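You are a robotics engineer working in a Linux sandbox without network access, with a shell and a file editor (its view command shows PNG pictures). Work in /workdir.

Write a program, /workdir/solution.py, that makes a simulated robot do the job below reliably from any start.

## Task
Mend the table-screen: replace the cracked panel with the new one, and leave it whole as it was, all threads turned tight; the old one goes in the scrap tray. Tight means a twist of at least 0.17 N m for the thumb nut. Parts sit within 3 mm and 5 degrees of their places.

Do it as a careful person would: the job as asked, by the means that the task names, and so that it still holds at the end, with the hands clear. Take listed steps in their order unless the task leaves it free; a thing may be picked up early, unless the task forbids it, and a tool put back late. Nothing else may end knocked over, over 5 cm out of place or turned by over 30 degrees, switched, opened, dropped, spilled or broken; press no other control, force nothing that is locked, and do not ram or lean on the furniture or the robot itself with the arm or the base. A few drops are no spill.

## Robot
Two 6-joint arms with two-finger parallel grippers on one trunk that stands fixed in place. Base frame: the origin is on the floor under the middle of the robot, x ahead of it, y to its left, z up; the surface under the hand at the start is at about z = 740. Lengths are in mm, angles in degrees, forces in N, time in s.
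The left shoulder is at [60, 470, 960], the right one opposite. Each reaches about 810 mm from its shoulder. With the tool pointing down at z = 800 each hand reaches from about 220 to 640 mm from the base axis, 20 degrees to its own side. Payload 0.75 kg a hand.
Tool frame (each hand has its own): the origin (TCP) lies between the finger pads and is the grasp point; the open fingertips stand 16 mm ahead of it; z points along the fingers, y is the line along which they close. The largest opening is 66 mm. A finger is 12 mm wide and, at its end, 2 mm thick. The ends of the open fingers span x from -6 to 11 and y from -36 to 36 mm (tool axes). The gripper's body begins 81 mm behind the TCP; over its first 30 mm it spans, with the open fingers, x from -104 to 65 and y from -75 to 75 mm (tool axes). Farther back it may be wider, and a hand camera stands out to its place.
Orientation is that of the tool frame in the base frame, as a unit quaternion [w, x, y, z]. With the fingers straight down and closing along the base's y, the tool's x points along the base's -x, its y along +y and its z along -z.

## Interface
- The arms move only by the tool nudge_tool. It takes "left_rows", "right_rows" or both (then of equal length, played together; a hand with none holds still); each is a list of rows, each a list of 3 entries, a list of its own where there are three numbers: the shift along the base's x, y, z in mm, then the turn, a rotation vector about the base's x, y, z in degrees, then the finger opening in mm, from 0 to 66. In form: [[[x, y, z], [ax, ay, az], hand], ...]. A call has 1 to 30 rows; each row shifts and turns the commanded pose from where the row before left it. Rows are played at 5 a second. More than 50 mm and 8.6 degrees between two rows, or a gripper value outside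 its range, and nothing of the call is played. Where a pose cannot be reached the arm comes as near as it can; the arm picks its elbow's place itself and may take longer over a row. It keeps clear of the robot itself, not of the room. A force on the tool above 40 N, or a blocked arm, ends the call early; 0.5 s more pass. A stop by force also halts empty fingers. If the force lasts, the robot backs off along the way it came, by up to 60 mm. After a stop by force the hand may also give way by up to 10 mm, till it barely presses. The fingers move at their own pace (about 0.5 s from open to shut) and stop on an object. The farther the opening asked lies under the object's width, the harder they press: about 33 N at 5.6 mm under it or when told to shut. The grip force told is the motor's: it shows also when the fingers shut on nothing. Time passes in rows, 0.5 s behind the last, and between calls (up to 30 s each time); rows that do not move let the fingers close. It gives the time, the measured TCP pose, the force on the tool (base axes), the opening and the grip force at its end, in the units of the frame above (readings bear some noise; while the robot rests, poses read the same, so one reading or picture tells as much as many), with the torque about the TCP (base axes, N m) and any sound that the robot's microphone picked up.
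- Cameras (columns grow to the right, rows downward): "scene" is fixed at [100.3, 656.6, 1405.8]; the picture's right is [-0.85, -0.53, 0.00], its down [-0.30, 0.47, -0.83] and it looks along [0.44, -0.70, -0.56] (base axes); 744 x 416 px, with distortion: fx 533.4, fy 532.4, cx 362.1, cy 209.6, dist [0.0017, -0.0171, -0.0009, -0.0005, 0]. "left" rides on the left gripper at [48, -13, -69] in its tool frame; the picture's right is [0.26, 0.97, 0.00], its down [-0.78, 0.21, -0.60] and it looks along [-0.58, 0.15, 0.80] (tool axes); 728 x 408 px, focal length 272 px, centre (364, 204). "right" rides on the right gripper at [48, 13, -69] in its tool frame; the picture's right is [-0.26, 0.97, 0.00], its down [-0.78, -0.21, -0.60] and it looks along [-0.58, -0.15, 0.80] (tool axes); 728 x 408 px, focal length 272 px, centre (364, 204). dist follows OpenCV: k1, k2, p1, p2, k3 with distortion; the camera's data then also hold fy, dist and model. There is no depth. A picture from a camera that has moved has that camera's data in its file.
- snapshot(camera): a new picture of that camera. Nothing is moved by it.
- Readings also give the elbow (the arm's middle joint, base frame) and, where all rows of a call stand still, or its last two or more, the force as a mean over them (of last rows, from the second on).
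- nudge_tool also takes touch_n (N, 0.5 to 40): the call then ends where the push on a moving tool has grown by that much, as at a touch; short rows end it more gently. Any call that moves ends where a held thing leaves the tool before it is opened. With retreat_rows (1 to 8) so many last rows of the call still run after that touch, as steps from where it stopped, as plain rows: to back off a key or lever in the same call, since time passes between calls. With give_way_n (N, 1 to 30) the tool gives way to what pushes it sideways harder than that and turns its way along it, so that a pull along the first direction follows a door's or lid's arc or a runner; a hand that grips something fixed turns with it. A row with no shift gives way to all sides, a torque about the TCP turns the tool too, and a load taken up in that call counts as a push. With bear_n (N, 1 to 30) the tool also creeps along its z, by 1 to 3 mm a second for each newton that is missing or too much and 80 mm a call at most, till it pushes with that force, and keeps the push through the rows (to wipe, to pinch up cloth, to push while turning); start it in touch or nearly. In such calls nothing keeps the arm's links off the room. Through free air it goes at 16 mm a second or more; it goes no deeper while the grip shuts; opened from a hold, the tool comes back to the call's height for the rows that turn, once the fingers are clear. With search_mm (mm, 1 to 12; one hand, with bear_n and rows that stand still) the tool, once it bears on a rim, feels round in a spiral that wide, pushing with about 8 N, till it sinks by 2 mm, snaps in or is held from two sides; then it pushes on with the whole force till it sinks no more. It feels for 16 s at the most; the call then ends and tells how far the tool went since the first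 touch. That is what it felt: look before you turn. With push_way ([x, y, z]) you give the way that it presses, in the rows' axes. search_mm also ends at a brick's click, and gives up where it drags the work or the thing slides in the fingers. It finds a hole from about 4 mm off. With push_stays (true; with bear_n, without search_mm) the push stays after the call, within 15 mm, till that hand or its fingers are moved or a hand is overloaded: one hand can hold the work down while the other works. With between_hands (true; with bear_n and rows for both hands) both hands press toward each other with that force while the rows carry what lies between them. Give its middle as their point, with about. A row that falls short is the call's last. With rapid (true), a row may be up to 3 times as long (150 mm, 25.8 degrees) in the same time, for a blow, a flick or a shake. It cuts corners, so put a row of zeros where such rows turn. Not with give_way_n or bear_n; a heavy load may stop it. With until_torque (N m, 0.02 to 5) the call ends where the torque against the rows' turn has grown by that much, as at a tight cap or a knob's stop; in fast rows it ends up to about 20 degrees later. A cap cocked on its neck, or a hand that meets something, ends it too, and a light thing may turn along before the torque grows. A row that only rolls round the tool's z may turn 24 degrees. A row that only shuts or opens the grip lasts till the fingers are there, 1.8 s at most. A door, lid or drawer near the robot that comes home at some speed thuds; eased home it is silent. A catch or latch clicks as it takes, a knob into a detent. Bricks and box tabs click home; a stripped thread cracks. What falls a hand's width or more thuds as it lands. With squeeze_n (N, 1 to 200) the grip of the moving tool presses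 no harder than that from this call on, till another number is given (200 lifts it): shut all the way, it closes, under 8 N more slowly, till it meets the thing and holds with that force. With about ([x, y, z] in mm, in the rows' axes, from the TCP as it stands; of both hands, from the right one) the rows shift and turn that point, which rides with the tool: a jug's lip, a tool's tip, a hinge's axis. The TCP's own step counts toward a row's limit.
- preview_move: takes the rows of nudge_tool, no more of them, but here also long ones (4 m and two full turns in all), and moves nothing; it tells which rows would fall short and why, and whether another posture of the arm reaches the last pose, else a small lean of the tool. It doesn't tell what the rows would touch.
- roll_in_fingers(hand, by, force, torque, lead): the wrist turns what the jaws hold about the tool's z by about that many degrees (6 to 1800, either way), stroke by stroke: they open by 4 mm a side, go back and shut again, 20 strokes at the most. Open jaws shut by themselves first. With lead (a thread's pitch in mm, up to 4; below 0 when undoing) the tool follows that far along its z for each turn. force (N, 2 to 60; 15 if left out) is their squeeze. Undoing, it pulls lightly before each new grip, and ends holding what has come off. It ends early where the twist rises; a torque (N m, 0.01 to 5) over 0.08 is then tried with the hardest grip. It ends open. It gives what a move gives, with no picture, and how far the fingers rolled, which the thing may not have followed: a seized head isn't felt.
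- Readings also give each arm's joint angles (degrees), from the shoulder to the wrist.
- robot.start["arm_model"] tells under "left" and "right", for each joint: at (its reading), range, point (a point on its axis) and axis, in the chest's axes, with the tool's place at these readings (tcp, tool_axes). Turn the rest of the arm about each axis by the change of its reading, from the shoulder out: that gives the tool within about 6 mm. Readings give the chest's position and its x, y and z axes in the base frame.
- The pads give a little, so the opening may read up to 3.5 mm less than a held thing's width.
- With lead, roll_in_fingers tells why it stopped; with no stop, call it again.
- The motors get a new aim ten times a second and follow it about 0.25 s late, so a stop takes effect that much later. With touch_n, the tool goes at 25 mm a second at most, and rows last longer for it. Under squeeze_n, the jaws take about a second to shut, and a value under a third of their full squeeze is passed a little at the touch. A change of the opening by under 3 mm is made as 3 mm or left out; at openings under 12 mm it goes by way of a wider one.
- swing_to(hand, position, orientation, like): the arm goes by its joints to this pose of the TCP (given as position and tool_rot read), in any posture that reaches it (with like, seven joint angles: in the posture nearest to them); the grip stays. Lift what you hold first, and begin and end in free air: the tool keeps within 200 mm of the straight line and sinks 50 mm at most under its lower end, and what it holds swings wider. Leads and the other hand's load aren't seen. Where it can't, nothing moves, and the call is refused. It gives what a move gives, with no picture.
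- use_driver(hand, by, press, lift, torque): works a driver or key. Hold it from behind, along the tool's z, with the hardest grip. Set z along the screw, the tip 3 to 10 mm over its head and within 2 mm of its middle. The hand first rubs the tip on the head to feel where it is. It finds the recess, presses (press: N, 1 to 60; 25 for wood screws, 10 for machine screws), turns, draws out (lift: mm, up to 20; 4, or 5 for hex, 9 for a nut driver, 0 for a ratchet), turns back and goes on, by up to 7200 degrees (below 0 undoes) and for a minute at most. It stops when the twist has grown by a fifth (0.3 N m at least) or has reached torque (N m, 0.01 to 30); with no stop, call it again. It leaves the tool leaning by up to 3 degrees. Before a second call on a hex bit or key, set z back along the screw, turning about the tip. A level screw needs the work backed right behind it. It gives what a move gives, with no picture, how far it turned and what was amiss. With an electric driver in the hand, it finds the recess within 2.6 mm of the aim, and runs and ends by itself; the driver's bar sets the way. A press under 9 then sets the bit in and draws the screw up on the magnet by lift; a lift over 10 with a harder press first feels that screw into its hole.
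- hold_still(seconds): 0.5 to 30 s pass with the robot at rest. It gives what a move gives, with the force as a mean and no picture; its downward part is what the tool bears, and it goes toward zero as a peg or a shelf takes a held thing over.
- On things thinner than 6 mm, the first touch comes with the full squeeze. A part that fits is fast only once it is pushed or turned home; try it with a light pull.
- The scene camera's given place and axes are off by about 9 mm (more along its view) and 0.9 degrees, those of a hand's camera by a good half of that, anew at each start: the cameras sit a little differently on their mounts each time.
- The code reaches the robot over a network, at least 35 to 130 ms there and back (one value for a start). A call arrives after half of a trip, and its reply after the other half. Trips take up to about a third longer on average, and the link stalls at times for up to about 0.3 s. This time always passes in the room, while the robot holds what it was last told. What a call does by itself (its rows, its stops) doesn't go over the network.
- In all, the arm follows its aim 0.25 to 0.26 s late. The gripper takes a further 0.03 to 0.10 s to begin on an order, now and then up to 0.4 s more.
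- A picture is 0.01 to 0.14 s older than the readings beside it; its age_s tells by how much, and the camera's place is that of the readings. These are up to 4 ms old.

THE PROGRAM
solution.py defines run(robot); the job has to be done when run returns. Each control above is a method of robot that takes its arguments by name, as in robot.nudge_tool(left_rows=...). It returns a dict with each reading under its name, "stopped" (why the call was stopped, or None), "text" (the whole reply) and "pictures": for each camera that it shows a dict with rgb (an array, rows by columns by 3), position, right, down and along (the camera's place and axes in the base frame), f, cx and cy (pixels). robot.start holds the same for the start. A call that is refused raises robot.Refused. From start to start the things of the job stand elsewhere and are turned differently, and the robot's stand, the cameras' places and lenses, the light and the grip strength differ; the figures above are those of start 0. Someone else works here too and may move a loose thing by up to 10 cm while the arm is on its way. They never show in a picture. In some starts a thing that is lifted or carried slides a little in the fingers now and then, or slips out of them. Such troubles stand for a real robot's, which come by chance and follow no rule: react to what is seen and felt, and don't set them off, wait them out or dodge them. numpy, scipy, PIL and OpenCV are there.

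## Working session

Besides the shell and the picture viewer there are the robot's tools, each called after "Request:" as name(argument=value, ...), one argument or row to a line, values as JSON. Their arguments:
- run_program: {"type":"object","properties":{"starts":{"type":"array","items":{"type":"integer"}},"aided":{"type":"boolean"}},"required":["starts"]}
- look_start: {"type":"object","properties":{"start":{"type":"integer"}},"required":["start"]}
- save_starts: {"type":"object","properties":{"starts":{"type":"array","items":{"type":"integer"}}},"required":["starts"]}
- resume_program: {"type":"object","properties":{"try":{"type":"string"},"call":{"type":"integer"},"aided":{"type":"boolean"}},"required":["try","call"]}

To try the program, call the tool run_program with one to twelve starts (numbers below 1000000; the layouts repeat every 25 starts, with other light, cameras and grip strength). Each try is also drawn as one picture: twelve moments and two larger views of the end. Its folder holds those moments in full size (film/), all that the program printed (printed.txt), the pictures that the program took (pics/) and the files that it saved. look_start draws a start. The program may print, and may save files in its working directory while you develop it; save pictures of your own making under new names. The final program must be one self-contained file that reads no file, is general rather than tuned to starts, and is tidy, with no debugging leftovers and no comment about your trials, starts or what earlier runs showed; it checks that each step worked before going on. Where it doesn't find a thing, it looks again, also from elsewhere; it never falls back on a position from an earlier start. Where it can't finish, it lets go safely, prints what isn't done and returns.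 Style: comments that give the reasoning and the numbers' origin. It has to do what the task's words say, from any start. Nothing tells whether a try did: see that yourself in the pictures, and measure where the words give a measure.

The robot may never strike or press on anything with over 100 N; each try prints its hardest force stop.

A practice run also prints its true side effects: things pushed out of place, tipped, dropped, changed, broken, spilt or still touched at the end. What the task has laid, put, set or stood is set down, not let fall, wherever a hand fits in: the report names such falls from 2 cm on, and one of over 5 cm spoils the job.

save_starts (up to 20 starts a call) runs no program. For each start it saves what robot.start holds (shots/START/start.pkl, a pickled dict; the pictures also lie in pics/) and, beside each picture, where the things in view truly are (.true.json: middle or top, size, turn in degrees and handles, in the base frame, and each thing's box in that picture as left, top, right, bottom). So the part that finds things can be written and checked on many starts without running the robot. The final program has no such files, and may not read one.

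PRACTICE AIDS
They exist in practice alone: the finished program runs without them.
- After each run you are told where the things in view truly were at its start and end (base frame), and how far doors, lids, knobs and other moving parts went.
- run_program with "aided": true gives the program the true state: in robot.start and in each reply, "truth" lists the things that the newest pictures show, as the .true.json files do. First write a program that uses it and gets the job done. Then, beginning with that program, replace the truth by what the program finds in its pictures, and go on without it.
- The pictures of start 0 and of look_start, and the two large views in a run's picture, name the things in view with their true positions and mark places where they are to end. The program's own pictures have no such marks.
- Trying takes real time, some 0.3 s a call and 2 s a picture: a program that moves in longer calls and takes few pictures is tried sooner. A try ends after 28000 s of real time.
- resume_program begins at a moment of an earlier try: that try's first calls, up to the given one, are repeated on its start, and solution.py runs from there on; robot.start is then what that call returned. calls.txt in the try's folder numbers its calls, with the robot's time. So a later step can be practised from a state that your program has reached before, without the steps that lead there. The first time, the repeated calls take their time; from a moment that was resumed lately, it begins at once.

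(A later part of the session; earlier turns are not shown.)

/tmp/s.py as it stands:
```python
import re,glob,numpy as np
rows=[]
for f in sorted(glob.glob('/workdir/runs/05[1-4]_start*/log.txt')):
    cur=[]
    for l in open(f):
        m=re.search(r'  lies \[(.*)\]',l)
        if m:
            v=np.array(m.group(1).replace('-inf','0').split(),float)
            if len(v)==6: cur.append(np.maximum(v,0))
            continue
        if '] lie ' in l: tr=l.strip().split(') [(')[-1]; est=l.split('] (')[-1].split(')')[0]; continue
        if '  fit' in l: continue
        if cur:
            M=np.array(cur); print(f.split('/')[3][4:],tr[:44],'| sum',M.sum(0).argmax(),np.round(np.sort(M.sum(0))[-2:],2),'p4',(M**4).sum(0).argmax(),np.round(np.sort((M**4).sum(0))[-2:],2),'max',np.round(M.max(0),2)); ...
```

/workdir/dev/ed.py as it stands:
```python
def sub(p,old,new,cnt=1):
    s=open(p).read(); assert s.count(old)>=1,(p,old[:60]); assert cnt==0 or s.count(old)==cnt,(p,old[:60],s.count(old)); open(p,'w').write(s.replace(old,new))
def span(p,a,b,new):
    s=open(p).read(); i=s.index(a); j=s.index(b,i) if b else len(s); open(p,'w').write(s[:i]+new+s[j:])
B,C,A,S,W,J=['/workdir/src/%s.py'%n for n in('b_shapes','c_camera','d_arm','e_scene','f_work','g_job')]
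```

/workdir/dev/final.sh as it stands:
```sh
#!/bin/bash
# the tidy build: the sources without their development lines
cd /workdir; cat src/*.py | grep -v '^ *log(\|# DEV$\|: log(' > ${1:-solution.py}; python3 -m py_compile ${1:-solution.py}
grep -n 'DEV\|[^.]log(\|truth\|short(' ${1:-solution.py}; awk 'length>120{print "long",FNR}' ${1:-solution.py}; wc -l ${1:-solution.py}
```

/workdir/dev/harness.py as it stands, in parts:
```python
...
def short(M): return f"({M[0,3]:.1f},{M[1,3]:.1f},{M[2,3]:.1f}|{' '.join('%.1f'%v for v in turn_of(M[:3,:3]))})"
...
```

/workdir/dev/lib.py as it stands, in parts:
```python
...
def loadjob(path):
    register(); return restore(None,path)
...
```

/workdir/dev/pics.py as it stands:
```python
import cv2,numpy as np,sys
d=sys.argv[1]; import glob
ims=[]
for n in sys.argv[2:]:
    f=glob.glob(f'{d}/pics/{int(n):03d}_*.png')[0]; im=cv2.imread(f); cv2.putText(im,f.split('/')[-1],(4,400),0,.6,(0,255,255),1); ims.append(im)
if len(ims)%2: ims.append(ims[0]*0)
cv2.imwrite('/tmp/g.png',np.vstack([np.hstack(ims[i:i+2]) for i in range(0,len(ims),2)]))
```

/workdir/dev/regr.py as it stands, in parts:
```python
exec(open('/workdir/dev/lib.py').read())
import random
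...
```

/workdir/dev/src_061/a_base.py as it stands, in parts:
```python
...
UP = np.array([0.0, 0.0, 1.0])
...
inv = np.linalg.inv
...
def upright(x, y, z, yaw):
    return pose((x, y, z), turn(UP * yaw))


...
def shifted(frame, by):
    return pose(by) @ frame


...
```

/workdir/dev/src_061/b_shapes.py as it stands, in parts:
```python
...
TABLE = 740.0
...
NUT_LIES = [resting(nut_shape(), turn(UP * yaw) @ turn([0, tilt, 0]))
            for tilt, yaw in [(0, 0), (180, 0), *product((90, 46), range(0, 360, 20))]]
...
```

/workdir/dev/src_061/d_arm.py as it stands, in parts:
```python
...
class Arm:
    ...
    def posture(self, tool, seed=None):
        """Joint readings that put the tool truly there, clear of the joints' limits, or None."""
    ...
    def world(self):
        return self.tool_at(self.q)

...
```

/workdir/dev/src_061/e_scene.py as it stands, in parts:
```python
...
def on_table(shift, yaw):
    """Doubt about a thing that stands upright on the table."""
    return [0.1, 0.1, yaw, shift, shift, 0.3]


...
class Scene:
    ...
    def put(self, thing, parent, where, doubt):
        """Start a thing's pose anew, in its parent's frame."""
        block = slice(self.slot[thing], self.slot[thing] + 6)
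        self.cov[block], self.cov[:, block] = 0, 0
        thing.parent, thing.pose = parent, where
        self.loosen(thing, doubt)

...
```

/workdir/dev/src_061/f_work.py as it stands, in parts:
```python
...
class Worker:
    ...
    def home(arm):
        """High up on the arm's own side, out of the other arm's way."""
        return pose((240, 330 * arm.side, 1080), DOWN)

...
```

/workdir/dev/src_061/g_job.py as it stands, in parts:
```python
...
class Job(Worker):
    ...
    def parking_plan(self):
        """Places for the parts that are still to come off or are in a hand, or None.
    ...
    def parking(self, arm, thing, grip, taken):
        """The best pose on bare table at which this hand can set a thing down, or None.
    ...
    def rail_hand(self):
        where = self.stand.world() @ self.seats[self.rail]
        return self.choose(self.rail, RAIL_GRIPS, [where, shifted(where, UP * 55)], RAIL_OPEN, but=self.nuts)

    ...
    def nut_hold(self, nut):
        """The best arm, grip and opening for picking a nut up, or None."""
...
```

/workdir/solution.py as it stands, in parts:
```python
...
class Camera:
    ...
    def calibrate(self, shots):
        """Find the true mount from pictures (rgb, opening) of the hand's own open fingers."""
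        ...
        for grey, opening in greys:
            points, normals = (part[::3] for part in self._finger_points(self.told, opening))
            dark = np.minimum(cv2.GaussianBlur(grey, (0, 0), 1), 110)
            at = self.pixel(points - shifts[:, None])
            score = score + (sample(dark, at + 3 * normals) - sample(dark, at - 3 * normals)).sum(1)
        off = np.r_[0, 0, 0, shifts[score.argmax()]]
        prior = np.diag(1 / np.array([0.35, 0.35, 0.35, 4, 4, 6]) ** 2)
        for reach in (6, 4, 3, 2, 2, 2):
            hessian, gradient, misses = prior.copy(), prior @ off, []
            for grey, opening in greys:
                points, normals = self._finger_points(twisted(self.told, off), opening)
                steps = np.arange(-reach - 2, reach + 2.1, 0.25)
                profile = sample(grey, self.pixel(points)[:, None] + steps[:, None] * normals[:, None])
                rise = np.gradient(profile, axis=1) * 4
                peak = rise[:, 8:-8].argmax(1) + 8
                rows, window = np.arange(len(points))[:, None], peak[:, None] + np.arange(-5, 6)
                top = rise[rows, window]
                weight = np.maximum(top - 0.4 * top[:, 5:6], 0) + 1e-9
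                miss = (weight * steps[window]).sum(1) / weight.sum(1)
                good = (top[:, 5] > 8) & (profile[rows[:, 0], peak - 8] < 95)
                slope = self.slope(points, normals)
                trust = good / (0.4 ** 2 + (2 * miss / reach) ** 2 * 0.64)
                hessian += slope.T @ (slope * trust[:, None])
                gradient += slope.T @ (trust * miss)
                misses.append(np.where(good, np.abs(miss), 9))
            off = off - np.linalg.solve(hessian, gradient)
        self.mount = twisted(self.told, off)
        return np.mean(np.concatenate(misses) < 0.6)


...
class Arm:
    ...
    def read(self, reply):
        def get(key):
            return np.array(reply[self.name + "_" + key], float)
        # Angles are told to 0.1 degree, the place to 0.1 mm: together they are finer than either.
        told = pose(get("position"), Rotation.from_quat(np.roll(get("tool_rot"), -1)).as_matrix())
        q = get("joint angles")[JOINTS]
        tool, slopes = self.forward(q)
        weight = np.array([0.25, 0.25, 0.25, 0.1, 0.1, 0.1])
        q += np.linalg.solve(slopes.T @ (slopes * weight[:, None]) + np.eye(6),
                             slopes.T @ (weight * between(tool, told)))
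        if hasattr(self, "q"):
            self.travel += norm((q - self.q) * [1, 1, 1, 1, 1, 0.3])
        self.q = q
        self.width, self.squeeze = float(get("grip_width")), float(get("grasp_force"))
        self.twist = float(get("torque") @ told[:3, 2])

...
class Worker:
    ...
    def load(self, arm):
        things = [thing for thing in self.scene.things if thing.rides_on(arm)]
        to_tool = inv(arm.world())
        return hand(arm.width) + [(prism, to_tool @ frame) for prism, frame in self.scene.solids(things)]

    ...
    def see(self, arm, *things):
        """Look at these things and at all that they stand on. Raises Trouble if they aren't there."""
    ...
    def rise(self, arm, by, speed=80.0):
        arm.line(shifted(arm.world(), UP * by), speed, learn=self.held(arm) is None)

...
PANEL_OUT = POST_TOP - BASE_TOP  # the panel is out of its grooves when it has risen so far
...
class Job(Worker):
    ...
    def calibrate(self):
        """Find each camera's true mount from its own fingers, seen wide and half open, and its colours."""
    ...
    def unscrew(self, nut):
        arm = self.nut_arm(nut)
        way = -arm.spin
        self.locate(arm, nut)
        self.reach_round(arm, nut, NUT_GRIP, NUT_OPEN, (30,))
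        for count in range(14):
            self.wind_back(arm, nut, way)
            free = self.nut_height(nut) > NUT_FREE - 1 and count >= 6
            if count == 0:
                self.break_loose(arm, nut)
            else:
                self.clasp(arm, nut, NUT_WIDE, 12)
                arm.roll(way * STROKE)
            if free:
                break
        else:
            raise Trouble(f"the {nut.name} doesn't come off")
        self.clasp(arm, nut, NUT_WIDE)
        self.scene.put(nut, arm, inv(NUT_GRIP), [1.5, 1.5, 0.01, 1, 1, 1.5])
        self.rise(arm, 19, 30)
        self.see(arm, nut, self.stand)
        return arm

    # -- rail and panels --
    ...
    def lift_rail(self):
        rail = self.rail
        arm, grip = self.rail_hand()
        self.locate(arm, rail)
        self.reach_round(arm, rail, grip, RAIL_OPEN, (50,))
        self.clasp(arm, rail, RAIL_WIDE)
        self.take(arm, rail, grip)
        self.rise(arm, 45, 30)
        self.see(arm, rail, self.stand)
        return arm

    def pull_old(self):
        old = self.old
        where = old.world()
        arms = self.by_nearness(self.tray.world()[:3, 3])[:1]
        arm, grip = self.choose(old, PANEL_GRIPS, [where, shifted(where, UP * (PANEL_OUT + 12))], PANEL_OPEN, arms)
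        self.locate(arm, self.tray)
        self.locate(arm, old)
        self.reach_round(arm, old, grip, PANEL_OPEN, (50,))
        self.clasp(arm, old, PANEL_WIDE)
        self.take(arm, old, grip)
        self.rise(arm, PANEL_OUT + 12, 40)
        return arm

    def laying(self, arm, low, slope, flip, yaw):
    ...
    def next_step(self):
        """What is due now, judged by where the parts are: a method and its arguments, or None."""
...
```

```bash
cd /workdir && python3 - <<'E'
exec(open('/workdir/dev/ed.py').read())
sub(A,'''        self.width, self.squeeze = float(get("grip_width")), float(get("grasp_force"))
''','''        self.width = float(get("grip_width"))
''')
sub(C,"hessian, gradient, misses = prior.copy(), prior @ off, []","hessian, gradient = prior.copy(), prior @ off")
sub(C,"                misses.append(np.where(good, np.abs(miss), 9))\n","")
sub(C,"        return np.mean(np.concatenate(misses) < 0.6)\n","")
sub(J,"        self.see(arm, nut, self.stand)\n        return arm\n","        self.see(arm, nut, self.stand)\n")
sub(J,"        self.see(arm, rail, self.stand)\n        return arm\n","        self.see(arm, rail, self.stand)\n")
sub(J,"        self.rise(arm, PANEL_OUT + 12, 40)\n        return arm\n","        self.rise(arm, PANEL_OUT + 12, 40)\n")
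E
grep -n "\.calibrate(\|self.unscrew\|self.lift_rail\|self.pull_old\|\.squeeze" src/*.py; dev/final.sh && cp solution.py dev/final_061.py && rm -rf dev/src_061 && cp -r src dev/src_061; diff dev/final_060.py solution.py | grep -c '^[<>]'
cat > /tmp/t10.py <<'E'
import pickle,sys,numpy as np
out=[]
for f in ('/workdir/dev/final_060.py','/workdir/solution.py'):
    g={'__name__':'x'}; exec(open(f).read(),g)
    class R: start=pickle.load(open('/workdir/shots/0/start.pkl','rb'))
    job=g['Job'](R); a=job.arms[0]; a.camera.calibrate([a.first_shot[:2]]); out.append(a.camera.mount); print(job.next_step())
print(np.abs(out[0]-out[1]).max())
E
python3 /tmp/t10.py
```

```text
src/g_job.py:105:            arm.camera.calibrate([(rgb, opening) for rgb, opening, _ in shots])
src/g_job.py:900:                    return (self.draw_near,) if self.parking_plan() is None else (self.unscrew, nut)
src/g_job.py:901:            return (self.lift_rail,) if rail.parent is stand else (self.pull_old,)
2524 solution.py
28
(<bound method Job.calibrate of <x.Job object at 0x7ffbddee2900>>,)
(<bound method Job.calibrate of <x.Job object at 0x7ffbd6094050>>,)
0.0
```

Request:
run_program(
  starts=[424,425,426,427,428,430,431,432,434,437,439,445],
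)

```text
start 424: the program ran to its end; ended at 1182 s after 550 calls; force stops 0; side effects: none; picture: runs/061_start424/film.png
truly, at the start (base frame, mm): new panel middle [412.0, 183.0, 807.0], turned -16.0 degrees; crest rail middle [440.0, -5.0, 894.0], turned -90.0 degrees; thumb nut middle [440.0, 83.0, 899.0], turned -90.0 degrees; thumb nut middle [440.0, -93.0, 899.0], turned -90.0 degrees; cracked panel middle [440.0, -5.0, 819.0], turned -90.0 degrees; scrap tray top [374.0, -234.0, 744.0], turned -92.0 degrees; slotted holder middle [412.0, 183.0, 755.0], turned -16.0 degrees; table screen stand middle [440.0, -5.0, 822.0], turned -90.0 degrees; table screen leaflet middle [614.0, 65.0, 873.0], turned -90.0 degrees; scrap tray middle [374.0, -234.0, 755.0], turned -92.0 degrees
truly, at the end (base frame, mm): new panel middle [444.0, -4.0, 819.0], turned -89.0 degrees; crest rail middle [444.0, -3.0, 894.0], turned -89.0 degrees; thumb nut middle [442.0, 85.0, 899.0], turned 146.0 degrees; thumb nut middle [445.0, -91.0, 899.0], turned -35.0 degrees; cracked panel middle [373.0, -211.0, 747.0], turned -2.0 degrees; scrap tray top [374.0, -234.0, 744.0], turned -92.0 degrees; scrap tray middle [374.0, -234.0, 755.0], turned -92.0 degrees; red t-shirt middle [383.0, 500.0, 770.0], its own corners (two of the hem, then the upper outer ends) [[306.0, 521.0, 742.0], [372.0, 471.0, 745.0], [371.0, 414.0, 741.0], [328.0, 589.0, 741.0]], the middle of its top edge [482.0, 475.0, 749.0], 18% lying open; slotted holder middle [412.0, 184.0, 755.0], turned -16.0 degrees
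The screen is mended.

start 425: the program ran to its end; ended at 1201 s after 595 calls; force stops 0; side effects: none; picture: runs/061_start425/film.png
truly, at the start (base frame, mm): new panel middle [382.0, 222.0, 807.0], turned -23.0 degrees; crest rail middle [440.0, 45.0, 894.0], turned -90.0 degrees; thumb nut middle [440.0, 133.0, 899.0], turned -90.0 degrees; thumb nut middle [440.0, -43.0, 899.0], turned -90.0 degrees; cracked panel middle [440.0, 45.0, 819.0], turned -90.0 degrees; scrap tray top [397.0, -201.0, 744.0], turned -91.0 degrees; slotted holder middle [382.0, 222.0, 755.0], turned -23.0 degrees; scrap tray middle [397.0, -201.0, 755.0], turned -91.0 degrees; table screen stand middle [440.0, 45.0, 822.0], turned -90.0 degrees; table screen leaflet middle [614.0, 115.0, 873.0], turned -90.0 degrees
truly, at the end (base frame, mm): new panel middle [434.0, 28.0, 819.0], turned -90.0 degrees; crest rail middle [433.0, 29.0, 894.0], turned -90.0 degrees; thumb nut middle [433.0, 117.0, 899.0], turned 143.0 degrees; thumb nut middle [434.0, -59.0, 899.0], turned -118.0 degrees; cracked panel middle [398.0, -179.0, 747.0], turned -1.0 degrees; scrap tray top [397.0, -201.0, 744.0], turned -91.0 degrees; slotted holder middle [382.0, 222.0, 755.0], turned -23.0 degrees; scrap tray middle [397.0, -201.0, 755.0], turned -91.0 degrees
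The screen is mended.

start 426: the program ran to its end; ended at 1241 s after 611 calls; force stops 0; side effects: none; picture: runs/061_start426/film.png
truly, at the start (base frame, mm): new panel middle [455.0, 308.0, 807.0], turned 10.0 degrees; crest rail middle [490.0, 95.0, 894.0], turned -90.0 degrees; thumb nut middle [490.0, 183.0, 899.0], turned -90.0 degrees; thumb nut middle [490.0, 7.0, 899.0], turned -90.0 degrees; cracked panel middle [490.0, 95.0, 819.0], turned -90.0 degrees; scrap tray top [421.0, -149.0, 744.0], turned -90.0 degrees; scrap tray middle [421.0, -149.0, 755.0], turned -90.0 degrees; table screen stand middle [490.0, 95.0, 822.0], turned -90.0 degrees; slotted holder middle [455.0, 308.0, 755.0], turned 10.0 degrees
truly, at the end (base frame, mm): new panel middle [489.0, 99.0, 819.0], turned -90.0 degrees; crest rail middle [489.0, 99.0, 894.0], turned -90.0 degrees; thumb nut middle [489.0, 187.0, 899.0], turned 152.0 degrees; thumb nut middle [489.0, 11.0, 899.0], turned 136.0 degrees; cracked panel middle [420.0, -135.0, 747.0], turned -1.0 degrees; scrap tray top [420.0, -158.0, 744.0], turned -91.0 degrees; slotted holder middle [455.0, 308.0, 755.0], turned 10.0 degrees; scrap tray middle [420.0, -158.0, 755.0], turned -91.0 degrees
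The screen is mended.

start 427: the program ran to its end; ended at 1355 s after 652 calls; force stops 0; side effects: none; picture: runs/061_start427/film.png
truly, at the start (base frame, mm): new panel middle [340.0, 305.0, 807.0], turned 34.0 degrees; crest rail middle [440.0, 95.0, 894.0], turned -90.0 degrees; thumb nut middle [440.0, 183.0, 899.0], turned -90.0 degrees; thumb nut middle [440.0, 7.0, 899.0], turned -90.0 degrees; cracked panel middle [440.0, 95.0, 819.0], turned -90.0 degrees; scrap tray top [432.0, -148.0, 744.0], turned -89.0 degrees; slotted holder middle [340.0, 305.0, 755.0], turned 34.0 degrees; scrap tray middle [432.0, -148.0, 755.0], turned -89.0 degrees; table screen stand middle [440.0, 95.0, 822.0], turned -90.0 degrees; table screen leaflet middle [637.0, 219.0, 873.0], turned -84.0 degrees
truly, at the end (base frame, mm): new panel middle [440.0, 100.0, 819.0], turned -90.0 degrees; crest rail middle [441.0, 101.0, 894.0], turned -90.0 degrees; thumb nut middle [440.0, 188.0, 899.0], turned 144.0 degrees; thumb nut middle [440.0, 12.0, 899.0], turned -50.0 degrees; cracked panel middle [429.0, -125.0, 747.0], turned 1.0 degrees; scrap tray top [432.0, -148.0, 744.0], turned -89.0 degrees; slotted holder middle [340.0, 305.0, 755.0], turned 34.0 degrees; scrap tray middle [432.0, -148.0, 755.0], turned -89.0 degrees; red t-shirt middle [383.0, 600.0, 770.0], its own corners (two of the hem, then the upper outer ends) [[306.0, 621.0, 742.0], [372.0, 571.0, 745.0], [371.0, 514.0, 741.0], [328.0, 689.0, 741.0]], the middle of its top edge [481.0, 575.0, 749.0], 18% lying open; table screen stand middle [440.0, 100.0, 822.0], turned -90.0 degrees
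The screen is mended.

start 428: the program ran to its end; ended at 703 s after 212 calls; force stops 0; side effects: none; picture: runs/061_start428/film.png
truly, at the start (base frame, mm): new panel middle [341.0, 151.0, 807.0], turned 12.0 degrees; crest rail middle [440.0, -55.0, 894.0], turned -90.0 degrees; thumb nut middle [440.0, 33.0, 899.0], turned -90.0 degrees; thumb nut middle [440.0, -143.0, 899.0], turned -90.0 degrees; cracked panel middle [440.0, -55.0, 819.0], turned -90.0 degrees; scrap tray top [369.0, -302.0, 744.0], turned -91.0 degrees; slotted holder middle [341.0, 151.0, 755.0], turned 12.0 degrees; scrap tray middle [369.0, -302.0, 755.0], turned -91.0 degrees; table screen stand middle [440.0, -55.0, 822.0], turned -90.0 degrees; table screen leaflet middle [614.0, 15.0, 873.0], turned -90.0 degrees
truly, at the end (base frame, mm): new panel middle [341.0, 151.0, 807.0], turned 12.0 degrees; crest rail middle [429.0, -39.0, 894.0], turned -91.0 degrees; thumb nut middle [269.0, 21.0, 747.0], turned -87.0 degrees; thumb nut middle [428.0, -127.0, 899.0], turned -91.0 degrees; cracked panel middle [429.0, -39.0, 819.0], turned -91.0 degrees; scrap tray top [369.0, -302.0, 744.0], turned -91.0 degrees; red t-shirt middle [383.0, 450.0, 770.0], its own corners (two of the hem, then the upper outer ends) [[306.0, 471.0, 742.0], [372.0, 421.0, 745.0], [371.0, 364.0, 741.0], [328.0, 539.0, 741.0]], the middle of its top edge [481.0, 425.0, 749.0], 18% lying open; scrap tray middle [369.0, -302.0, 755.0], turned -91.0 degrees; slotted holder middle [341.0, 151.0, 755.0], turned 12.0 degrees
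Trouble: the left arm was stopped in row 1 (left hand): the held thing left the tool; the commanded pose is now the measured one
Trouble: there is no bare place for the left thumb nut
Trouble: there is no bare place for the left thumb nut
Trouble: there is no bare place for the left thumb nut
Trouble: there is no bare place for the left thumb nut
Trouble: there is no bare place for the left thumb nut
Trouble: there is no bare place for the left thumb nut
Trouble: there is no bare place for the left thumb nut
Trouble: there is no bare place for the left thumb nut
Trouble: there is no bare place for the left thumb nut
Trouble: there is no bare place for the left thumb nut
Trouble: there is no bare place for the left thumb nut
Not done: the cracked panel isn't in the scrap tray; the new panel isn't in the screen; the left thumb nut isn't tightened; the right thumb nut isn't tightened

start 430: the program ran to its end; ended at 1178 s after 560 calls; force stops 0; side effects: none; picture: runs/061_start430/film.png
truly, at the start (base frame, mm): new panel middle [380.0, 229.0, 807.0], turned -7.0 degrees; crest rail middle [440.0, 45.0, 894.0], turned -90.0 degrees; thumb nut middle [440.0, 133.0, 899.0], turned -90.0 degrees; thumb nut middle [440.0, -43.0, 899.0], turned -90.0 degrees; cracked panel middle [440.0, 45.0, 819.0], turned -90.0 degrees; scrap tray top [401.0, -197.0, 744.0], turned -92.0 degrees; slotted holder middle [380.0, 229.0, 755.0], turned -7.0 degrees; scrap tray middle [401.0, -197.0, 755.0], turned -92.0 degrees; table screen stand middle [440.0, 45.0, 822.0], turned -90.0 degrees; table screen leaflet middle [606.0, 168.0, 873.0], turned -90.0 degrees; red t-shirt middle [383.0, 550.0, 770.0], its own corners (two of the hem, then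 the upper outer ends) [[306.0, 571.0, 742.0], [372.0, 521.0, 745.0], [371.0, 464.0, 741.0], [328.0, 639.0, 741.0]], the middle of its top edge [482.0, 525.0, 749.0], 18% lying open
truly, at the end (base frame, mm): new panel middle [433.0, 27.0, 819.0], turned -89.0 degrees; crest rail middle [433.0, 27.0, 894.0], turned -89.0 degrees; thumb nut middle [431.0, 115.0, 899.0], turned 149.0 degrees; thumb nut middle [434.0, -61.0, 899.0], turned 147.0 degrees; cracked panel middle [400.0, -174.0, 747.0], turned -2.0 degrees; scrap tray top [401.0, -197.0, 744.0], turned -92.0 degrees; slotted holder middle [380.0, 230.0, 755.0], turned -6.0 degrees; scrap tray middle [401.0, -197.0, 755.0], turned -92.0 degrees; red t-shirt middle [383.0, 550.0, 770.0], its own corners (two of the hem, then the upper outer ends) [[306.0, 571.0, 742.0], [372.0, 521.0, 745.0], [371.0, 464.0, 741.0], [328.0, 639.0, 741.0]], the middle of its top edge [482.0, 525.0, 749.0], 18% lying open
The screen is mended.

start 431: the program ran to its end; ended at 1322 s after 655 calls; force stops 0; side effects: none; picture: runs/061_start431/film.png
truly, at the start (base frame, mm): new panel middle [429.0, 141.0, 807.0], turned -9.0 degrees; crest rail middle [440.0, -55.0, 894.0], turned -90.0 degrees; thumb nut middle [440.0, 33.0, 899.0], turned -90.0 degrees; thumb nut middle [440.0, -143.0, 899.0], turned -90.0 degrees; cracked panel middle [440.0, -55.0, 819.0], turned -90.0 degrees; scrap tray top [366.0, -268.0, 744.0], turned -91.0 degrees; scrap tray middle [366.0, -268.0, 755.0], turned -91.0 degrees; table screen stand middle [440.0, -55.0, 822.0], turned -90.0 degrees; slotted holder middle [429.0, 141.0, 755.0], turned -9.0 degrees; table screen leaflet middle [637.0, 34.0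, 873.0], turned -94.0 degrees
truly, at the end (base frame, mm): new panel middle [435.0, -54.0, 819.0], turned -89.0 degrees; crest rail middle [435.0, -54.0, 894.0], turned -89.0 degrees; thumb nut middle [433.0, 34.0, 899.0], turned 144.0 degrees; thumb nut middle [436.0, -142.0, 899.0], turned 124.0 degrees; cracked panel middle [364.0, -246.0, 747.0], turned -1.0 degrees; scrap tray top [366.0, -268.0, 744.0], turned -91.0 degrees; scrap tray middle [366.0, -268.0, 755.0], turned -91.0 degrees; slotted holder middle [429.0, 141.0, 755.0], turned -9.0 degrees
The screen is mended.

start 432: the program ran to its end; ended at 1465 s after 701 calls; force stops 0; side effects: none; picture: runs/061_start432/film.png
truly, at the start (base frame, mm): new panel middle [376.0, 268.0, 807.0], turned -4.0 degrees; crest rail middle [440.0, 95.0, 894.0], turned -90.0 degrees; thumb nut middle [440.0, 183.0, 899.0], turned -90.0 degrees; thumb nut middle [440.0, 7.0, 899.0], turned -90.0 degrees; cracked panel middle [440.0, 95.0, 819.0], turned -90.0 degrees; scrap tray top [375.0, -139.0, 744.0], turned -86.0 degrees; scrap tray middle [375.0, -139.0, 755.0], turned -86.0 degrees; table screen stand middle [440.0, 95.0, 822.0], turned -90.0 degrees; slotted holder middle [376.0, 268.0, 755.0], turned -4.0 degrees; table screen leaflet middle [656.0, 174.0, 873.0], turned -103.0 degrees
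truly, at the end (base frame, mm): new panel middle [448.0, 93.0, 819.0], turned -89.0 degrees; crest rail middle [449.0, 93.0, 894.0], turned -89.0 degrees; thumb nut middle [447.0, 181.0, 899.0], turned 137.0 degrees; thumb nut middle [449.0, 5.0, 899.0], turned 73.0 degrees; cracked panel middle [371.0, -116.0, 747.0], turned 4.0 degrees; scrap tray top [375.0, -139.0, 744.0], turned -86.0 degrees; slotted holder middle [376.0, 269.0, 755.0], turned -4.0 degrees; scrap tray middle [375.0, -139.0, 755.0], turned -86.0 degrees; red t-shirt middle [383.0, 600.0, 770.0], its own corners (two of the hem, then the upper outer ends) [[306.0, 621.0, 742.0], [372.0, 571.0, 745.0], [371.0, 514.0, 741.0], [328.0, 689.0, 741.0]], the middle of its top edge [482.0, 575.0, 749.0], 18% lying open; table screen stand middle [448.0, 93.0, 822.0], turned -89.0 degrees
The screen is mended.

start 434: the program ran to its end; ended at 1257 s after 629 calls; force stops 0; side effects: none; picture: runs/061_start434/film.png
truly, at the start (base frame, mm): new panel middle [383.0, 214.0, 807.0], turned -10.0 degrees; crest rail middle [440.0, 45.0, 894.0], turned -90.0 degrees; thumb nut middle [440.0, 133.0, 899.0], turned -90.0 degrees; thumb nut middle [440.0, -43.0, 899.0], turned -90.0 degrees; cracked panel middle [440.0, 45.0, 819.0], turned -90.0 degrees; scrap tray top [373.0, -176.0, 744.0], turned -87.0 degrees; slotted holder middle [383.0, 214.0, 755.0], turned -10.0 degrees; scrap tray middle [373.0, -176.0, 755.0], turned -87.0 degrees; table screen stand middle [440.0, 45.0, 822.0], turned -90.0 degrees; table screen leaflet middle [628.0, 184.0, 873.0], turned -98.0 degrees
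truly, at the end (base frame, mm): new panel middle [432.0, 27.0, 819.0], turned -91.0 degrees; crest rail middle [432.0, 28.0, 894.0], turned -91.0 degrees; thumb nut middle [434.0, 115.0, 899.0], turned -147.0 degrees; thumb nut middle [430.0, -61.0, 899.0], turned -33.0 degrees; cracked panel middle [379.0, -199.0, 747.0], turned -177.0 degrees; scrap tray top [373.0, -177.0, 744.0], turned -87.0 degrees; slotted holder middle [383.0, 214.0, 755.0], turned -10.0 degrees; scrap tray middle [373.0, -177.0, 755.0], turned -87.0 degrees
Trouble: the left thumb nut isn't seen where it should be
The screen is mended.

start 437: the program ran to its end; ended at 1235 s after 586 calls; force stops 0; side effects: none; picture: runs/061_start437/film.png
truly, at the start (base frame, mm): new panel middle [343.0, 140.0, 807.0], turned -7.0 degrees; crest rail middle [440.0, -55.0, 894.0], turned -90.0 degrees; thumb nut middle [440.0, 33.0, 899.0], turned -90.0 degrees; thumb nut middle [440.0, -143.0, 899.0], turned -90.0 degrees; cracked panel middle [440.0, -55.0, 819.0], turned -90.0 degrees; scrap tray top [398.0, -291.0, 744.0], turned -91.0 degrees; slotted holder middle [343.0, 140.0, 755.0], turned -7.0 degrees; scrap tray middle [398.0, -291.0, 755.0], turned -91.0 degrees; table screen stand middle [440.0, -55.0, 822.0], turned -90.0 degrees; table screen leaflet middle [617.0, 27.0, 873.0], turned -89.0 degrees
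truly, at the end (base frame, mm): new panel middle [422.0, -41.0, 819.0], turned -91.0 degrees; crest rail middle [423.0, -40.0, 894.0], turned -91.0 degrees; thumb nut middle [424.0, 47.0, 899.0], turned 162.0 degrees; thumb nut middle [420.0, -129.0, 899.0], turned -36.0 degrees; cracked panel middle [397.0, -268.0, 747.0], turned -1.0 degrees; scrap tray top [398.0, -291.0, 744.0], turned -91.0 degrees; red t-shirt middle [383.0, 450.0, 770.0], its own corners (two of the hem, then the upper outer ends) [[306.0, 471.0, 742.0], [372.0, 421.0, 745.0], [371.0, 364.0, 741.0], [328.0, 539.0, 741.0]], the middle of its top edge [481.0, 425.0, 749.0], 18% lying open; scrap tray middle [398.0, -291.0, 755.0], turned -91.0 degrees; slotted holder middle [343.0, 141.0, 755.0], turned -7.0 degrees
The screen is mended.

start 439: the program ran to its end; ended at 1223 s after 602 calls; force stops 0; side effects: none; picture: runs/061_start439/film.png
truly, at the start (base frame, mm): new panel middle [378.0, 265.0, 807.0], turned -12.0 degrees; crest rail middle [440.0, 95.0, 894.0], turned -90.0 degrees; thumb nut middle [440.0, 183.0, 899.0], turned -90.0 degrees; thumb nut middle [440.0, 7.0, 899.0], turned -90.0 degrees; cracked panel middle [440.0, 95.0, 819.0], turned -90.0 degrees; scrap tray top [404.0, -144.0, 744.0], turned -88.0 degrees; slotted holder middle [378.0, 265.0, 755.0], turned -12.0 degrees; scrap tray middle [404.0, -144.0, 755.0], turned -88.0 degrees; table screen stand middle [440.0, 95.0, 822.0], turned -90.0 degrees; table screen leaflet middle [621.0, 192.0, 873.0], turned -84.0 degrees
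truly, at the end (base frame, mm): new panel middle [443.0, 98.0, 819.0], turned -91.0 degrees; crest rail middle [443.0, 98.0, 894.0], turned -90.0 degrees; thumb nut middle [444.0, 186.0, 899.0], turned 76.0 degrees; thumb nut middle [442.0, 10.0, 899.0], turned 151.0 degrees; cracked panel middle [402.0, -128.0, 747.0], turned 2.0 degrees; scrap tray top [403.0, -149.0, 744.0], turned -89.0 degrees; slotted holder middle [378.0, 265.0, 755.0], turned -12.0 degrees; scrap tray middle [403.0, -149.0, 755.0], turned -89.0 degrees; red t-shirt middle [383.0, 600.0, 770.0], its own corners (two of the hem, then the upper outer ends) [[306.0, 621.0, 742.0], [372.0, 571.0, 745.0], [371.0, 514.0, 741.0], [328.0, 689.0, 741.0]], the middle of its top edge [482.0, 575.0, 749.0], 18% lying open; table screen stand middle [443.0, 98.0, 822.0], turned -91.0 degrees
The screen is mended.

start 445: the program ran to its end; ended at 1137 s after 559 calls; force stops 0; side effects: none; picture: runs/061_start445/film.png
truly, at the start (base frame, mm): new panel middle [429.0, 172.0, 807.0], turned 15.0 degrees; crest rail middle [440.0, -5.0, 894.0], turned -90.0 degrees; thumb nut middle [440.0, 83.0, 899.0], turned -90.0 degrees; thumb nut middle [440.0, -93.0, 899.0], turned -90.0 degrees; cracked panel middle [440.0, -5.0, 819.0], turned -90.0 degrees; scrap tray top [437.0, -230.0, 744.0], turned -88.0 degrees; scrap tray middle [437.0, -230.0, 755.0], turned -88.0 degrees; slotted holder middle [429.0, 172.0, 755.0], turned 15.0 degrees; table screen stand middle [440.0, -5.0, 822.0], turned -90.0 degrees; table screen leaflet middle [634.0, 106.0, 873.0], turned -93.0 degrees
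truly, at the end (base frame, mm): new panel middle [443.0, -7.0, 819.0], turned -89.0 degrees; crest rail middle [444.0, -5.0, 894.0], turned -89.0 degrees; thumb nut middle [441.0, 82.0, 899.0], turned 144.0 degrees; thumb nut middle [445.0, -94.0, 899.0], turned 51.0 degrees; cracked panel middle [432.0, -207.0, 747.0], turned 2.0 degrees; scrap tray top [437.0, -230.0, 744.0], turned -88.0 degrees; red t-shirt middle [383.0, 500.0, 770.0], its own corners (two of the hem, then the upper outer ends) [[306.0, 521.0, 742.0], [372.0, 471.0, 745.0], [371.0, 414.0, 741.0], [328.0, 589.0, 741.0]], the middle of its top edge [482.0, 475.0, 749.0], 18% lying open; scrap tray middle [437.0, -230.0, 755.0], turned -88.0 degrees; slotted holder middle [429.0, 172.0, 755.0], turned 15.0 degrees
The screen is mended.
```

View /workdir/runs/061_start428/film.png

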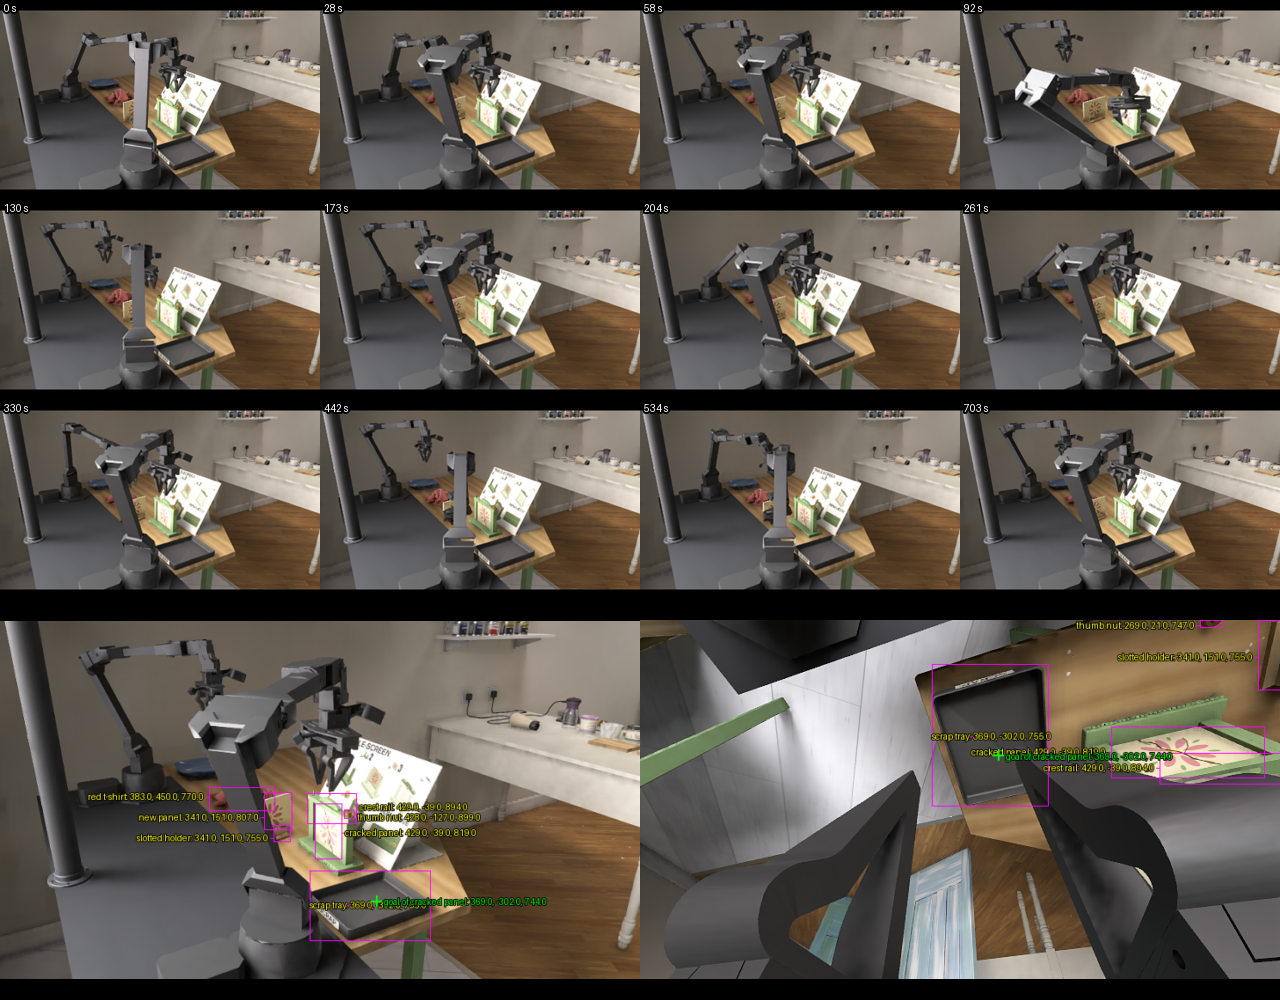

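```bash
cd /workdir; ls runs/061_start428 runs/061_start428/pics | grep -v json | tr '\n' ' '; sed -n 85,150p runs/061_start428/calls.txt | awk '{printf "%s %s %s | ",$1,$2,substr($4,1,5)}'; cat runs/061_start428/pics/$(ls runs/061_start428/pics | grep json | tail -1)
```

```text
runs/061_start428: calls.txt film film.png pics printed.txt solution.py  runs/061_start428/pics: 000_left.png 000_right.png 000_scene.png 003_left.png 005_left.png 010_right.png 012_right.png 017_left.png 020_left.png 023_left.png 026_left.png 031_right.png 034_right.png 037_right.png 040_right.png 043_right.png 047_left.png 051_right.png 056_right.png 061_right.png 063_right.png 065_right.png 071_right.png 075_left.png 079_left.png 086_left.png 091_left.png 097_left.png 104_left.png 113_left.png 119_left.png 128_left.png 135_left.png 142_left.png 152_right.png 153_right.png 157_left.png 159_left.png 162_left.png 164_left.png 166_left.png 169_left.png 172_left.png 174_left.png 179_right.png 181_right.png 190_left.png 196_left.png 202_left.png 207_left.png 213_left.png 218_left.png 224_left.png 229_left.png 235_left.png 240_left.png 85 227.1 nudge | 86 230.7 nudge | 87 231.7 nudge | 88 235.3 nudge | 89 235.3 snaps | 90 238.0 nudge | 91 241.6 nudge | 92 242.6 nudge | 93 246.2 nudge | 94 246.3 snaps | 95 248.4 nudge | 96 249.6 nudge | 97 250.8 nudge | 98 252.8 nudge | 99 256.4 nudge | 100 257.4 nudge | 101 261.2 nudge | 102 261.3 snaps | 103 263.7 nudge | 104 264.9 nudge | 105 266.6 nudge | 106 270.4 nudge | 107 271.3 nudge | 108 274.9 nudge | 109 275.0 snaps | 110 277.4 nudge | 111 279.0 nudge | 112 282.6 nudge | 113 283.9 nudge | 114 286.4 nudge | 115 286.4 snaps | 116 292.7 nudge | 117 293.6 swing | 118 294.6 nudge | 119 295.6 nudge | 120 296.3 nudge | 121 297.1 nudge | 122 303.2 nudge | 123 307.2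 nudge | 124 307.3 snaps | 125 308.6 snaps | 126 314.5 nudge | 127 318.7 nudge | 128 318.8 snaps | 129 324.0 nudge | 130 324.1 snaps | 131 329.5 nudge | 132 329.6 snaps | 133 335.5 nudge | 134 335.6 snaps | 135 340.6 nudge | 136 340.6 snaps | 137 348.0 nudge | 138 348.1 snaps | 139 366.4 nudge | 140 366.5 snaps | 141 381.4 nudge | 142 381.5 snaps | 143 403.4 nudge | 144 404.2 nudge | 145 412.8 nudge | 146 412.9 snaps | 147 415.8 nudge | 148 415.9 snaps | 149 418.8 nudge | 150 419.8 nudge | {"position": [215.7, 19.1, 1093.5], "right": [0.2106, 0.9757, -0.0613], "down": [0.5652, -0.0703, 0.8219], "along": [0.7976, -0.2077, -0.5662], "f": 272.3, "cx": 364.0, "cy": 204.0, "age_s": 0.032}
```

```bash
cd /workdir && python3 dev/pics.py runs/061_start428 142 157 164 169 172 174 179 181; for n in 172_left 174_left 179_right 181_right; do cat runs/061_start428/pics/${n}.json; echo; done; sed -n 150,212p runs/061_start428/calls.txt | awk '{printf "%s %s %s | ",$1,$2,substr($4,1,5)}'; grep -n "STEP" runs/045_start103/log.txt | head -12
```

```text
{"position": [228.9, -21.2, 937.5], "right": [-0.7641, 0.6452, 0.007], "down": [0.5335, 0.6256, 0.5693], "along": [0.3629, 0.4388, -0.8221], "f": 272.3, "cx": 364.0, "cy": 204.0, "age_s": 0.023}
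{"position": [217.6, 10.2, 937.7], "right": [-0.3461, 0.938, -0.0202], "down": [0.7902, 0.303, 0.5327], "along": [0.5058, 0.1683, -0.8461], "f": 272.3, "cx": 364.0, "cy": 204.0, "age_s": 0.016}
{"position": [263.5, -87.9, 824.3], "right": [-0.937, 0.2548, 0.2392], "down": [0.2849, 0.1603, 0.945], "along": [0.2025, 0.9535, -0.2229], "f": 272.3, "cx": 364.0, "cy": 204.0, "age_s": 0.029}
{"position": [261.2, -70.8, 803.7], "right": [-0.9359, 0.2569, 0.2412], "down": [0.288, 0.1627, 0.9437], "along": [0.2032, 0.9527, -0.2263], "f": 272.3, "cx": 364.0, "cy": 204.0, "age_s": 0.036}
150 419.8 nudge | 151 422.0 nudge | 152 441.5 nudge | 153 442.3 nudge | 154 443.1 nudge | 155 447.8 nudge | 156 447.9 snaps | 157 468.2 nudge | 158 469.0 nudge | 159 469.8 nudge | 160 472.0 nudge | 161 472.1 snaps | 162 489.4 nudge | 163 490.2 nudge | 164 491.0 nudge | 165 493.5 nudge | 166 493.6 snaps | 167 513.1 nudge | 168 513.9 nudge | 169 514.8 nudge | 170 517.6 nudge | 171 517.7 snaps | 172 534.0 nudge | 173 534.9 nudge | 174 535.7 nudge | 175 538.0 nudge | 176 538.1 snaps | 177 553.7 nudge | 178 554.5 nudge | 179 555.3 nudge | 180 557.5 nudge | 181 557.5 snaps | 182 572.6 nudge | 183 573.4 nudge | 184 574.2 nudge | 185 576.5 nudge | 186 576.6 snaps | 187 593.6 nudge | 188 594.4 nudge | 189 595.4 nudge | 190 598.0 nudge | 191 598.0 snaps | 192 615.2 nudge | 193 616.0 nudge | 194 616.8 nudge | 195 619.4 nudge | 196 619.6 snaps | 197 639.4 nudge | 198 640.2 nudge | 199 640.9 nudge | 200 643.4 nudge | 201 643.5 snaps | 202 674.7 nudge | 203 676.7 nudge | 204 678.7 nudge | 205 680.8 nudge | 206 682.9 nudge | 207 684.9 nudge | 208 686.9 nudge | 209 687.9 nudge | 210 690.3 nudge | 211 695.0 nudge | 212 702.7 nudge | 3:[12 10s] STEP survey
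12:[28 85s] STEP draw_near
19:[43 124s] STEP unscrew left thumb nut
40:[110 260s] STEP park left
45:[121 295s] STEP unscrew right thumb nut
66:[183 419s] STEP park right
71:[185 428s] STEP recover
74:[192 440s] STEP fetch_nut right thumb nut
89:[210 527s] STEP park right
94:[220 550s] STEP lift_rail
99:[231 577s] STEP park right
104:[242 604s] STEP pull_old
```

View /tmp/g.png

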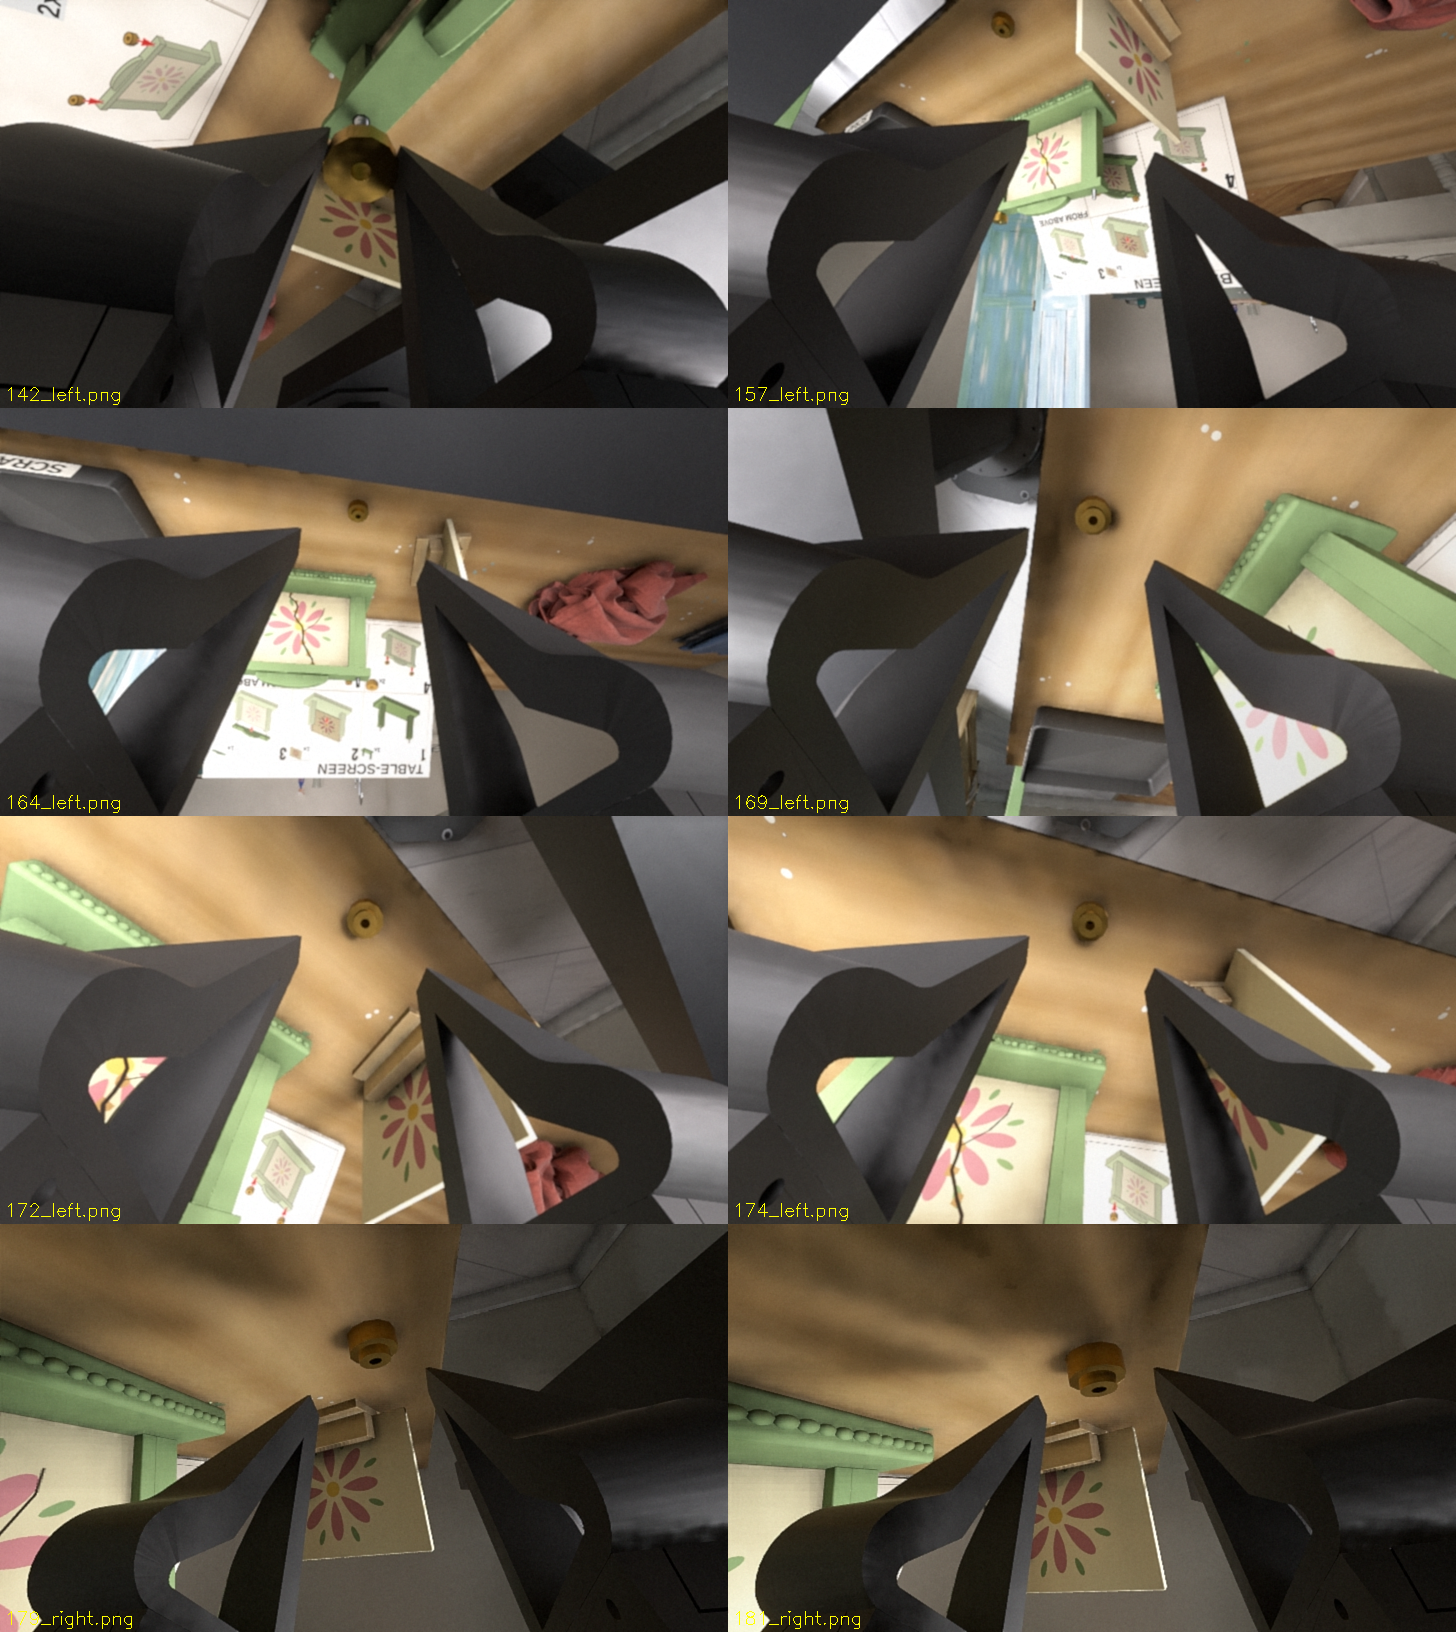

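```bash
cd /workdir && cat > /tmp/t11.py <<'E'
exec(open('/workdir/dev/lib.py').read())
import time
log=lambda *a:None
job=loadjob('runs/045_start103/ck_110.pkl'); st=job.stand
print([ (t.name,getattr(t.parent,'name',None),short(t.world())) for t in job.scene.things])
st.pose=upright(428,-39,TABLE,-1)
nut=job.nuts[0]
job.scene.put(nut,None,upright(267,21,TABLE,0)@NUT_LIES[1],on_table(1,1)); nut.fallen=True
for a in job.arms: a.q=a.posture(job.home(a))
arm,grip,op=job.nut_hold(nut); print(arm.name,op,short(nut.world()@grip))
job.scene.put(nut,arm,inv(grip),[1]*6); arm.q=arm.posture(shifted(upright(267,21,TABLE,0)@NUT_LIES[1]@grip,UP*40))
t=time.process_time(); p=job.parking_plan(); print('plan',p and {k.name:short(v) for k,v in p.items()},time.process_time()-t)
t=time.process_time(); w=job.parking(arm,nut,grip,[]); print('alone',None if w is None else short(w),time.process_time()-t)
ra,rg=job.rail_hand(); w=job.parking(ra,job.rail,rg,[]); print('rail',ra.name,None if w is None else short(w))
rg0=job.regrips; job.regrips=lambda *a:True
w=job.parking(arm,nut,grip,[]); print('no regrip test',None if w is None else short(w))
im=np.uint8(255*job.scene.bare.clip(0,1)); cv2.imwrite('/tmp/g.png',cv2.resize(im[::-1,::-1],None,fx=8,fy=8,interpolation=0))
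E
OMP_NUM_THREADS=1 python3 /tmp/t11.py
```

```text
[('screen', None, '(441.8,-27.8,740.2|0.1 0.1 2.0)'), ('rail', 'screen', '(442.4,-28.0,880.1|0.0 0.0 2.0)'), ('left thumb nut', 'left', '(439.7,58.9,916.7|-0.1 0.0 118.1)'), ('right thumb nut', 'screen', '(445.2,-115.9,892.0|0.1 0.1 2.0)'), ('cracked panel', 'screen', '(441.9,-27.8,760.4|0.1 0.1 2.0)'), ('new panel', None, '(341.5,155.2,748.0|-0.0 0.0 103.1)'), ('holder', 'new panel', '(341.5,155.2,748.0|-0.0 0.0 103.1)'), ('scrap tray', None, '(363.7,-297.7,740.0|-0.0 0.0 0.1)'), ('leaflet', None, '(439.5,-49.6,740.0|0.0 -0.0 0.9)')]
right 44 (267.0,16.3,760.7|-104.1 104.1 37.9)
plan None 11.959400546
alone (280.0,-92.2,754.6|0.0 -137.9 115.7) 6.521912638999998
rail right (310.0,-40.0,740.0|0.0 0.0 0.0)
no regrip test (280.0,12.2,754.6|-100.0 -0.0 -0.0)
```

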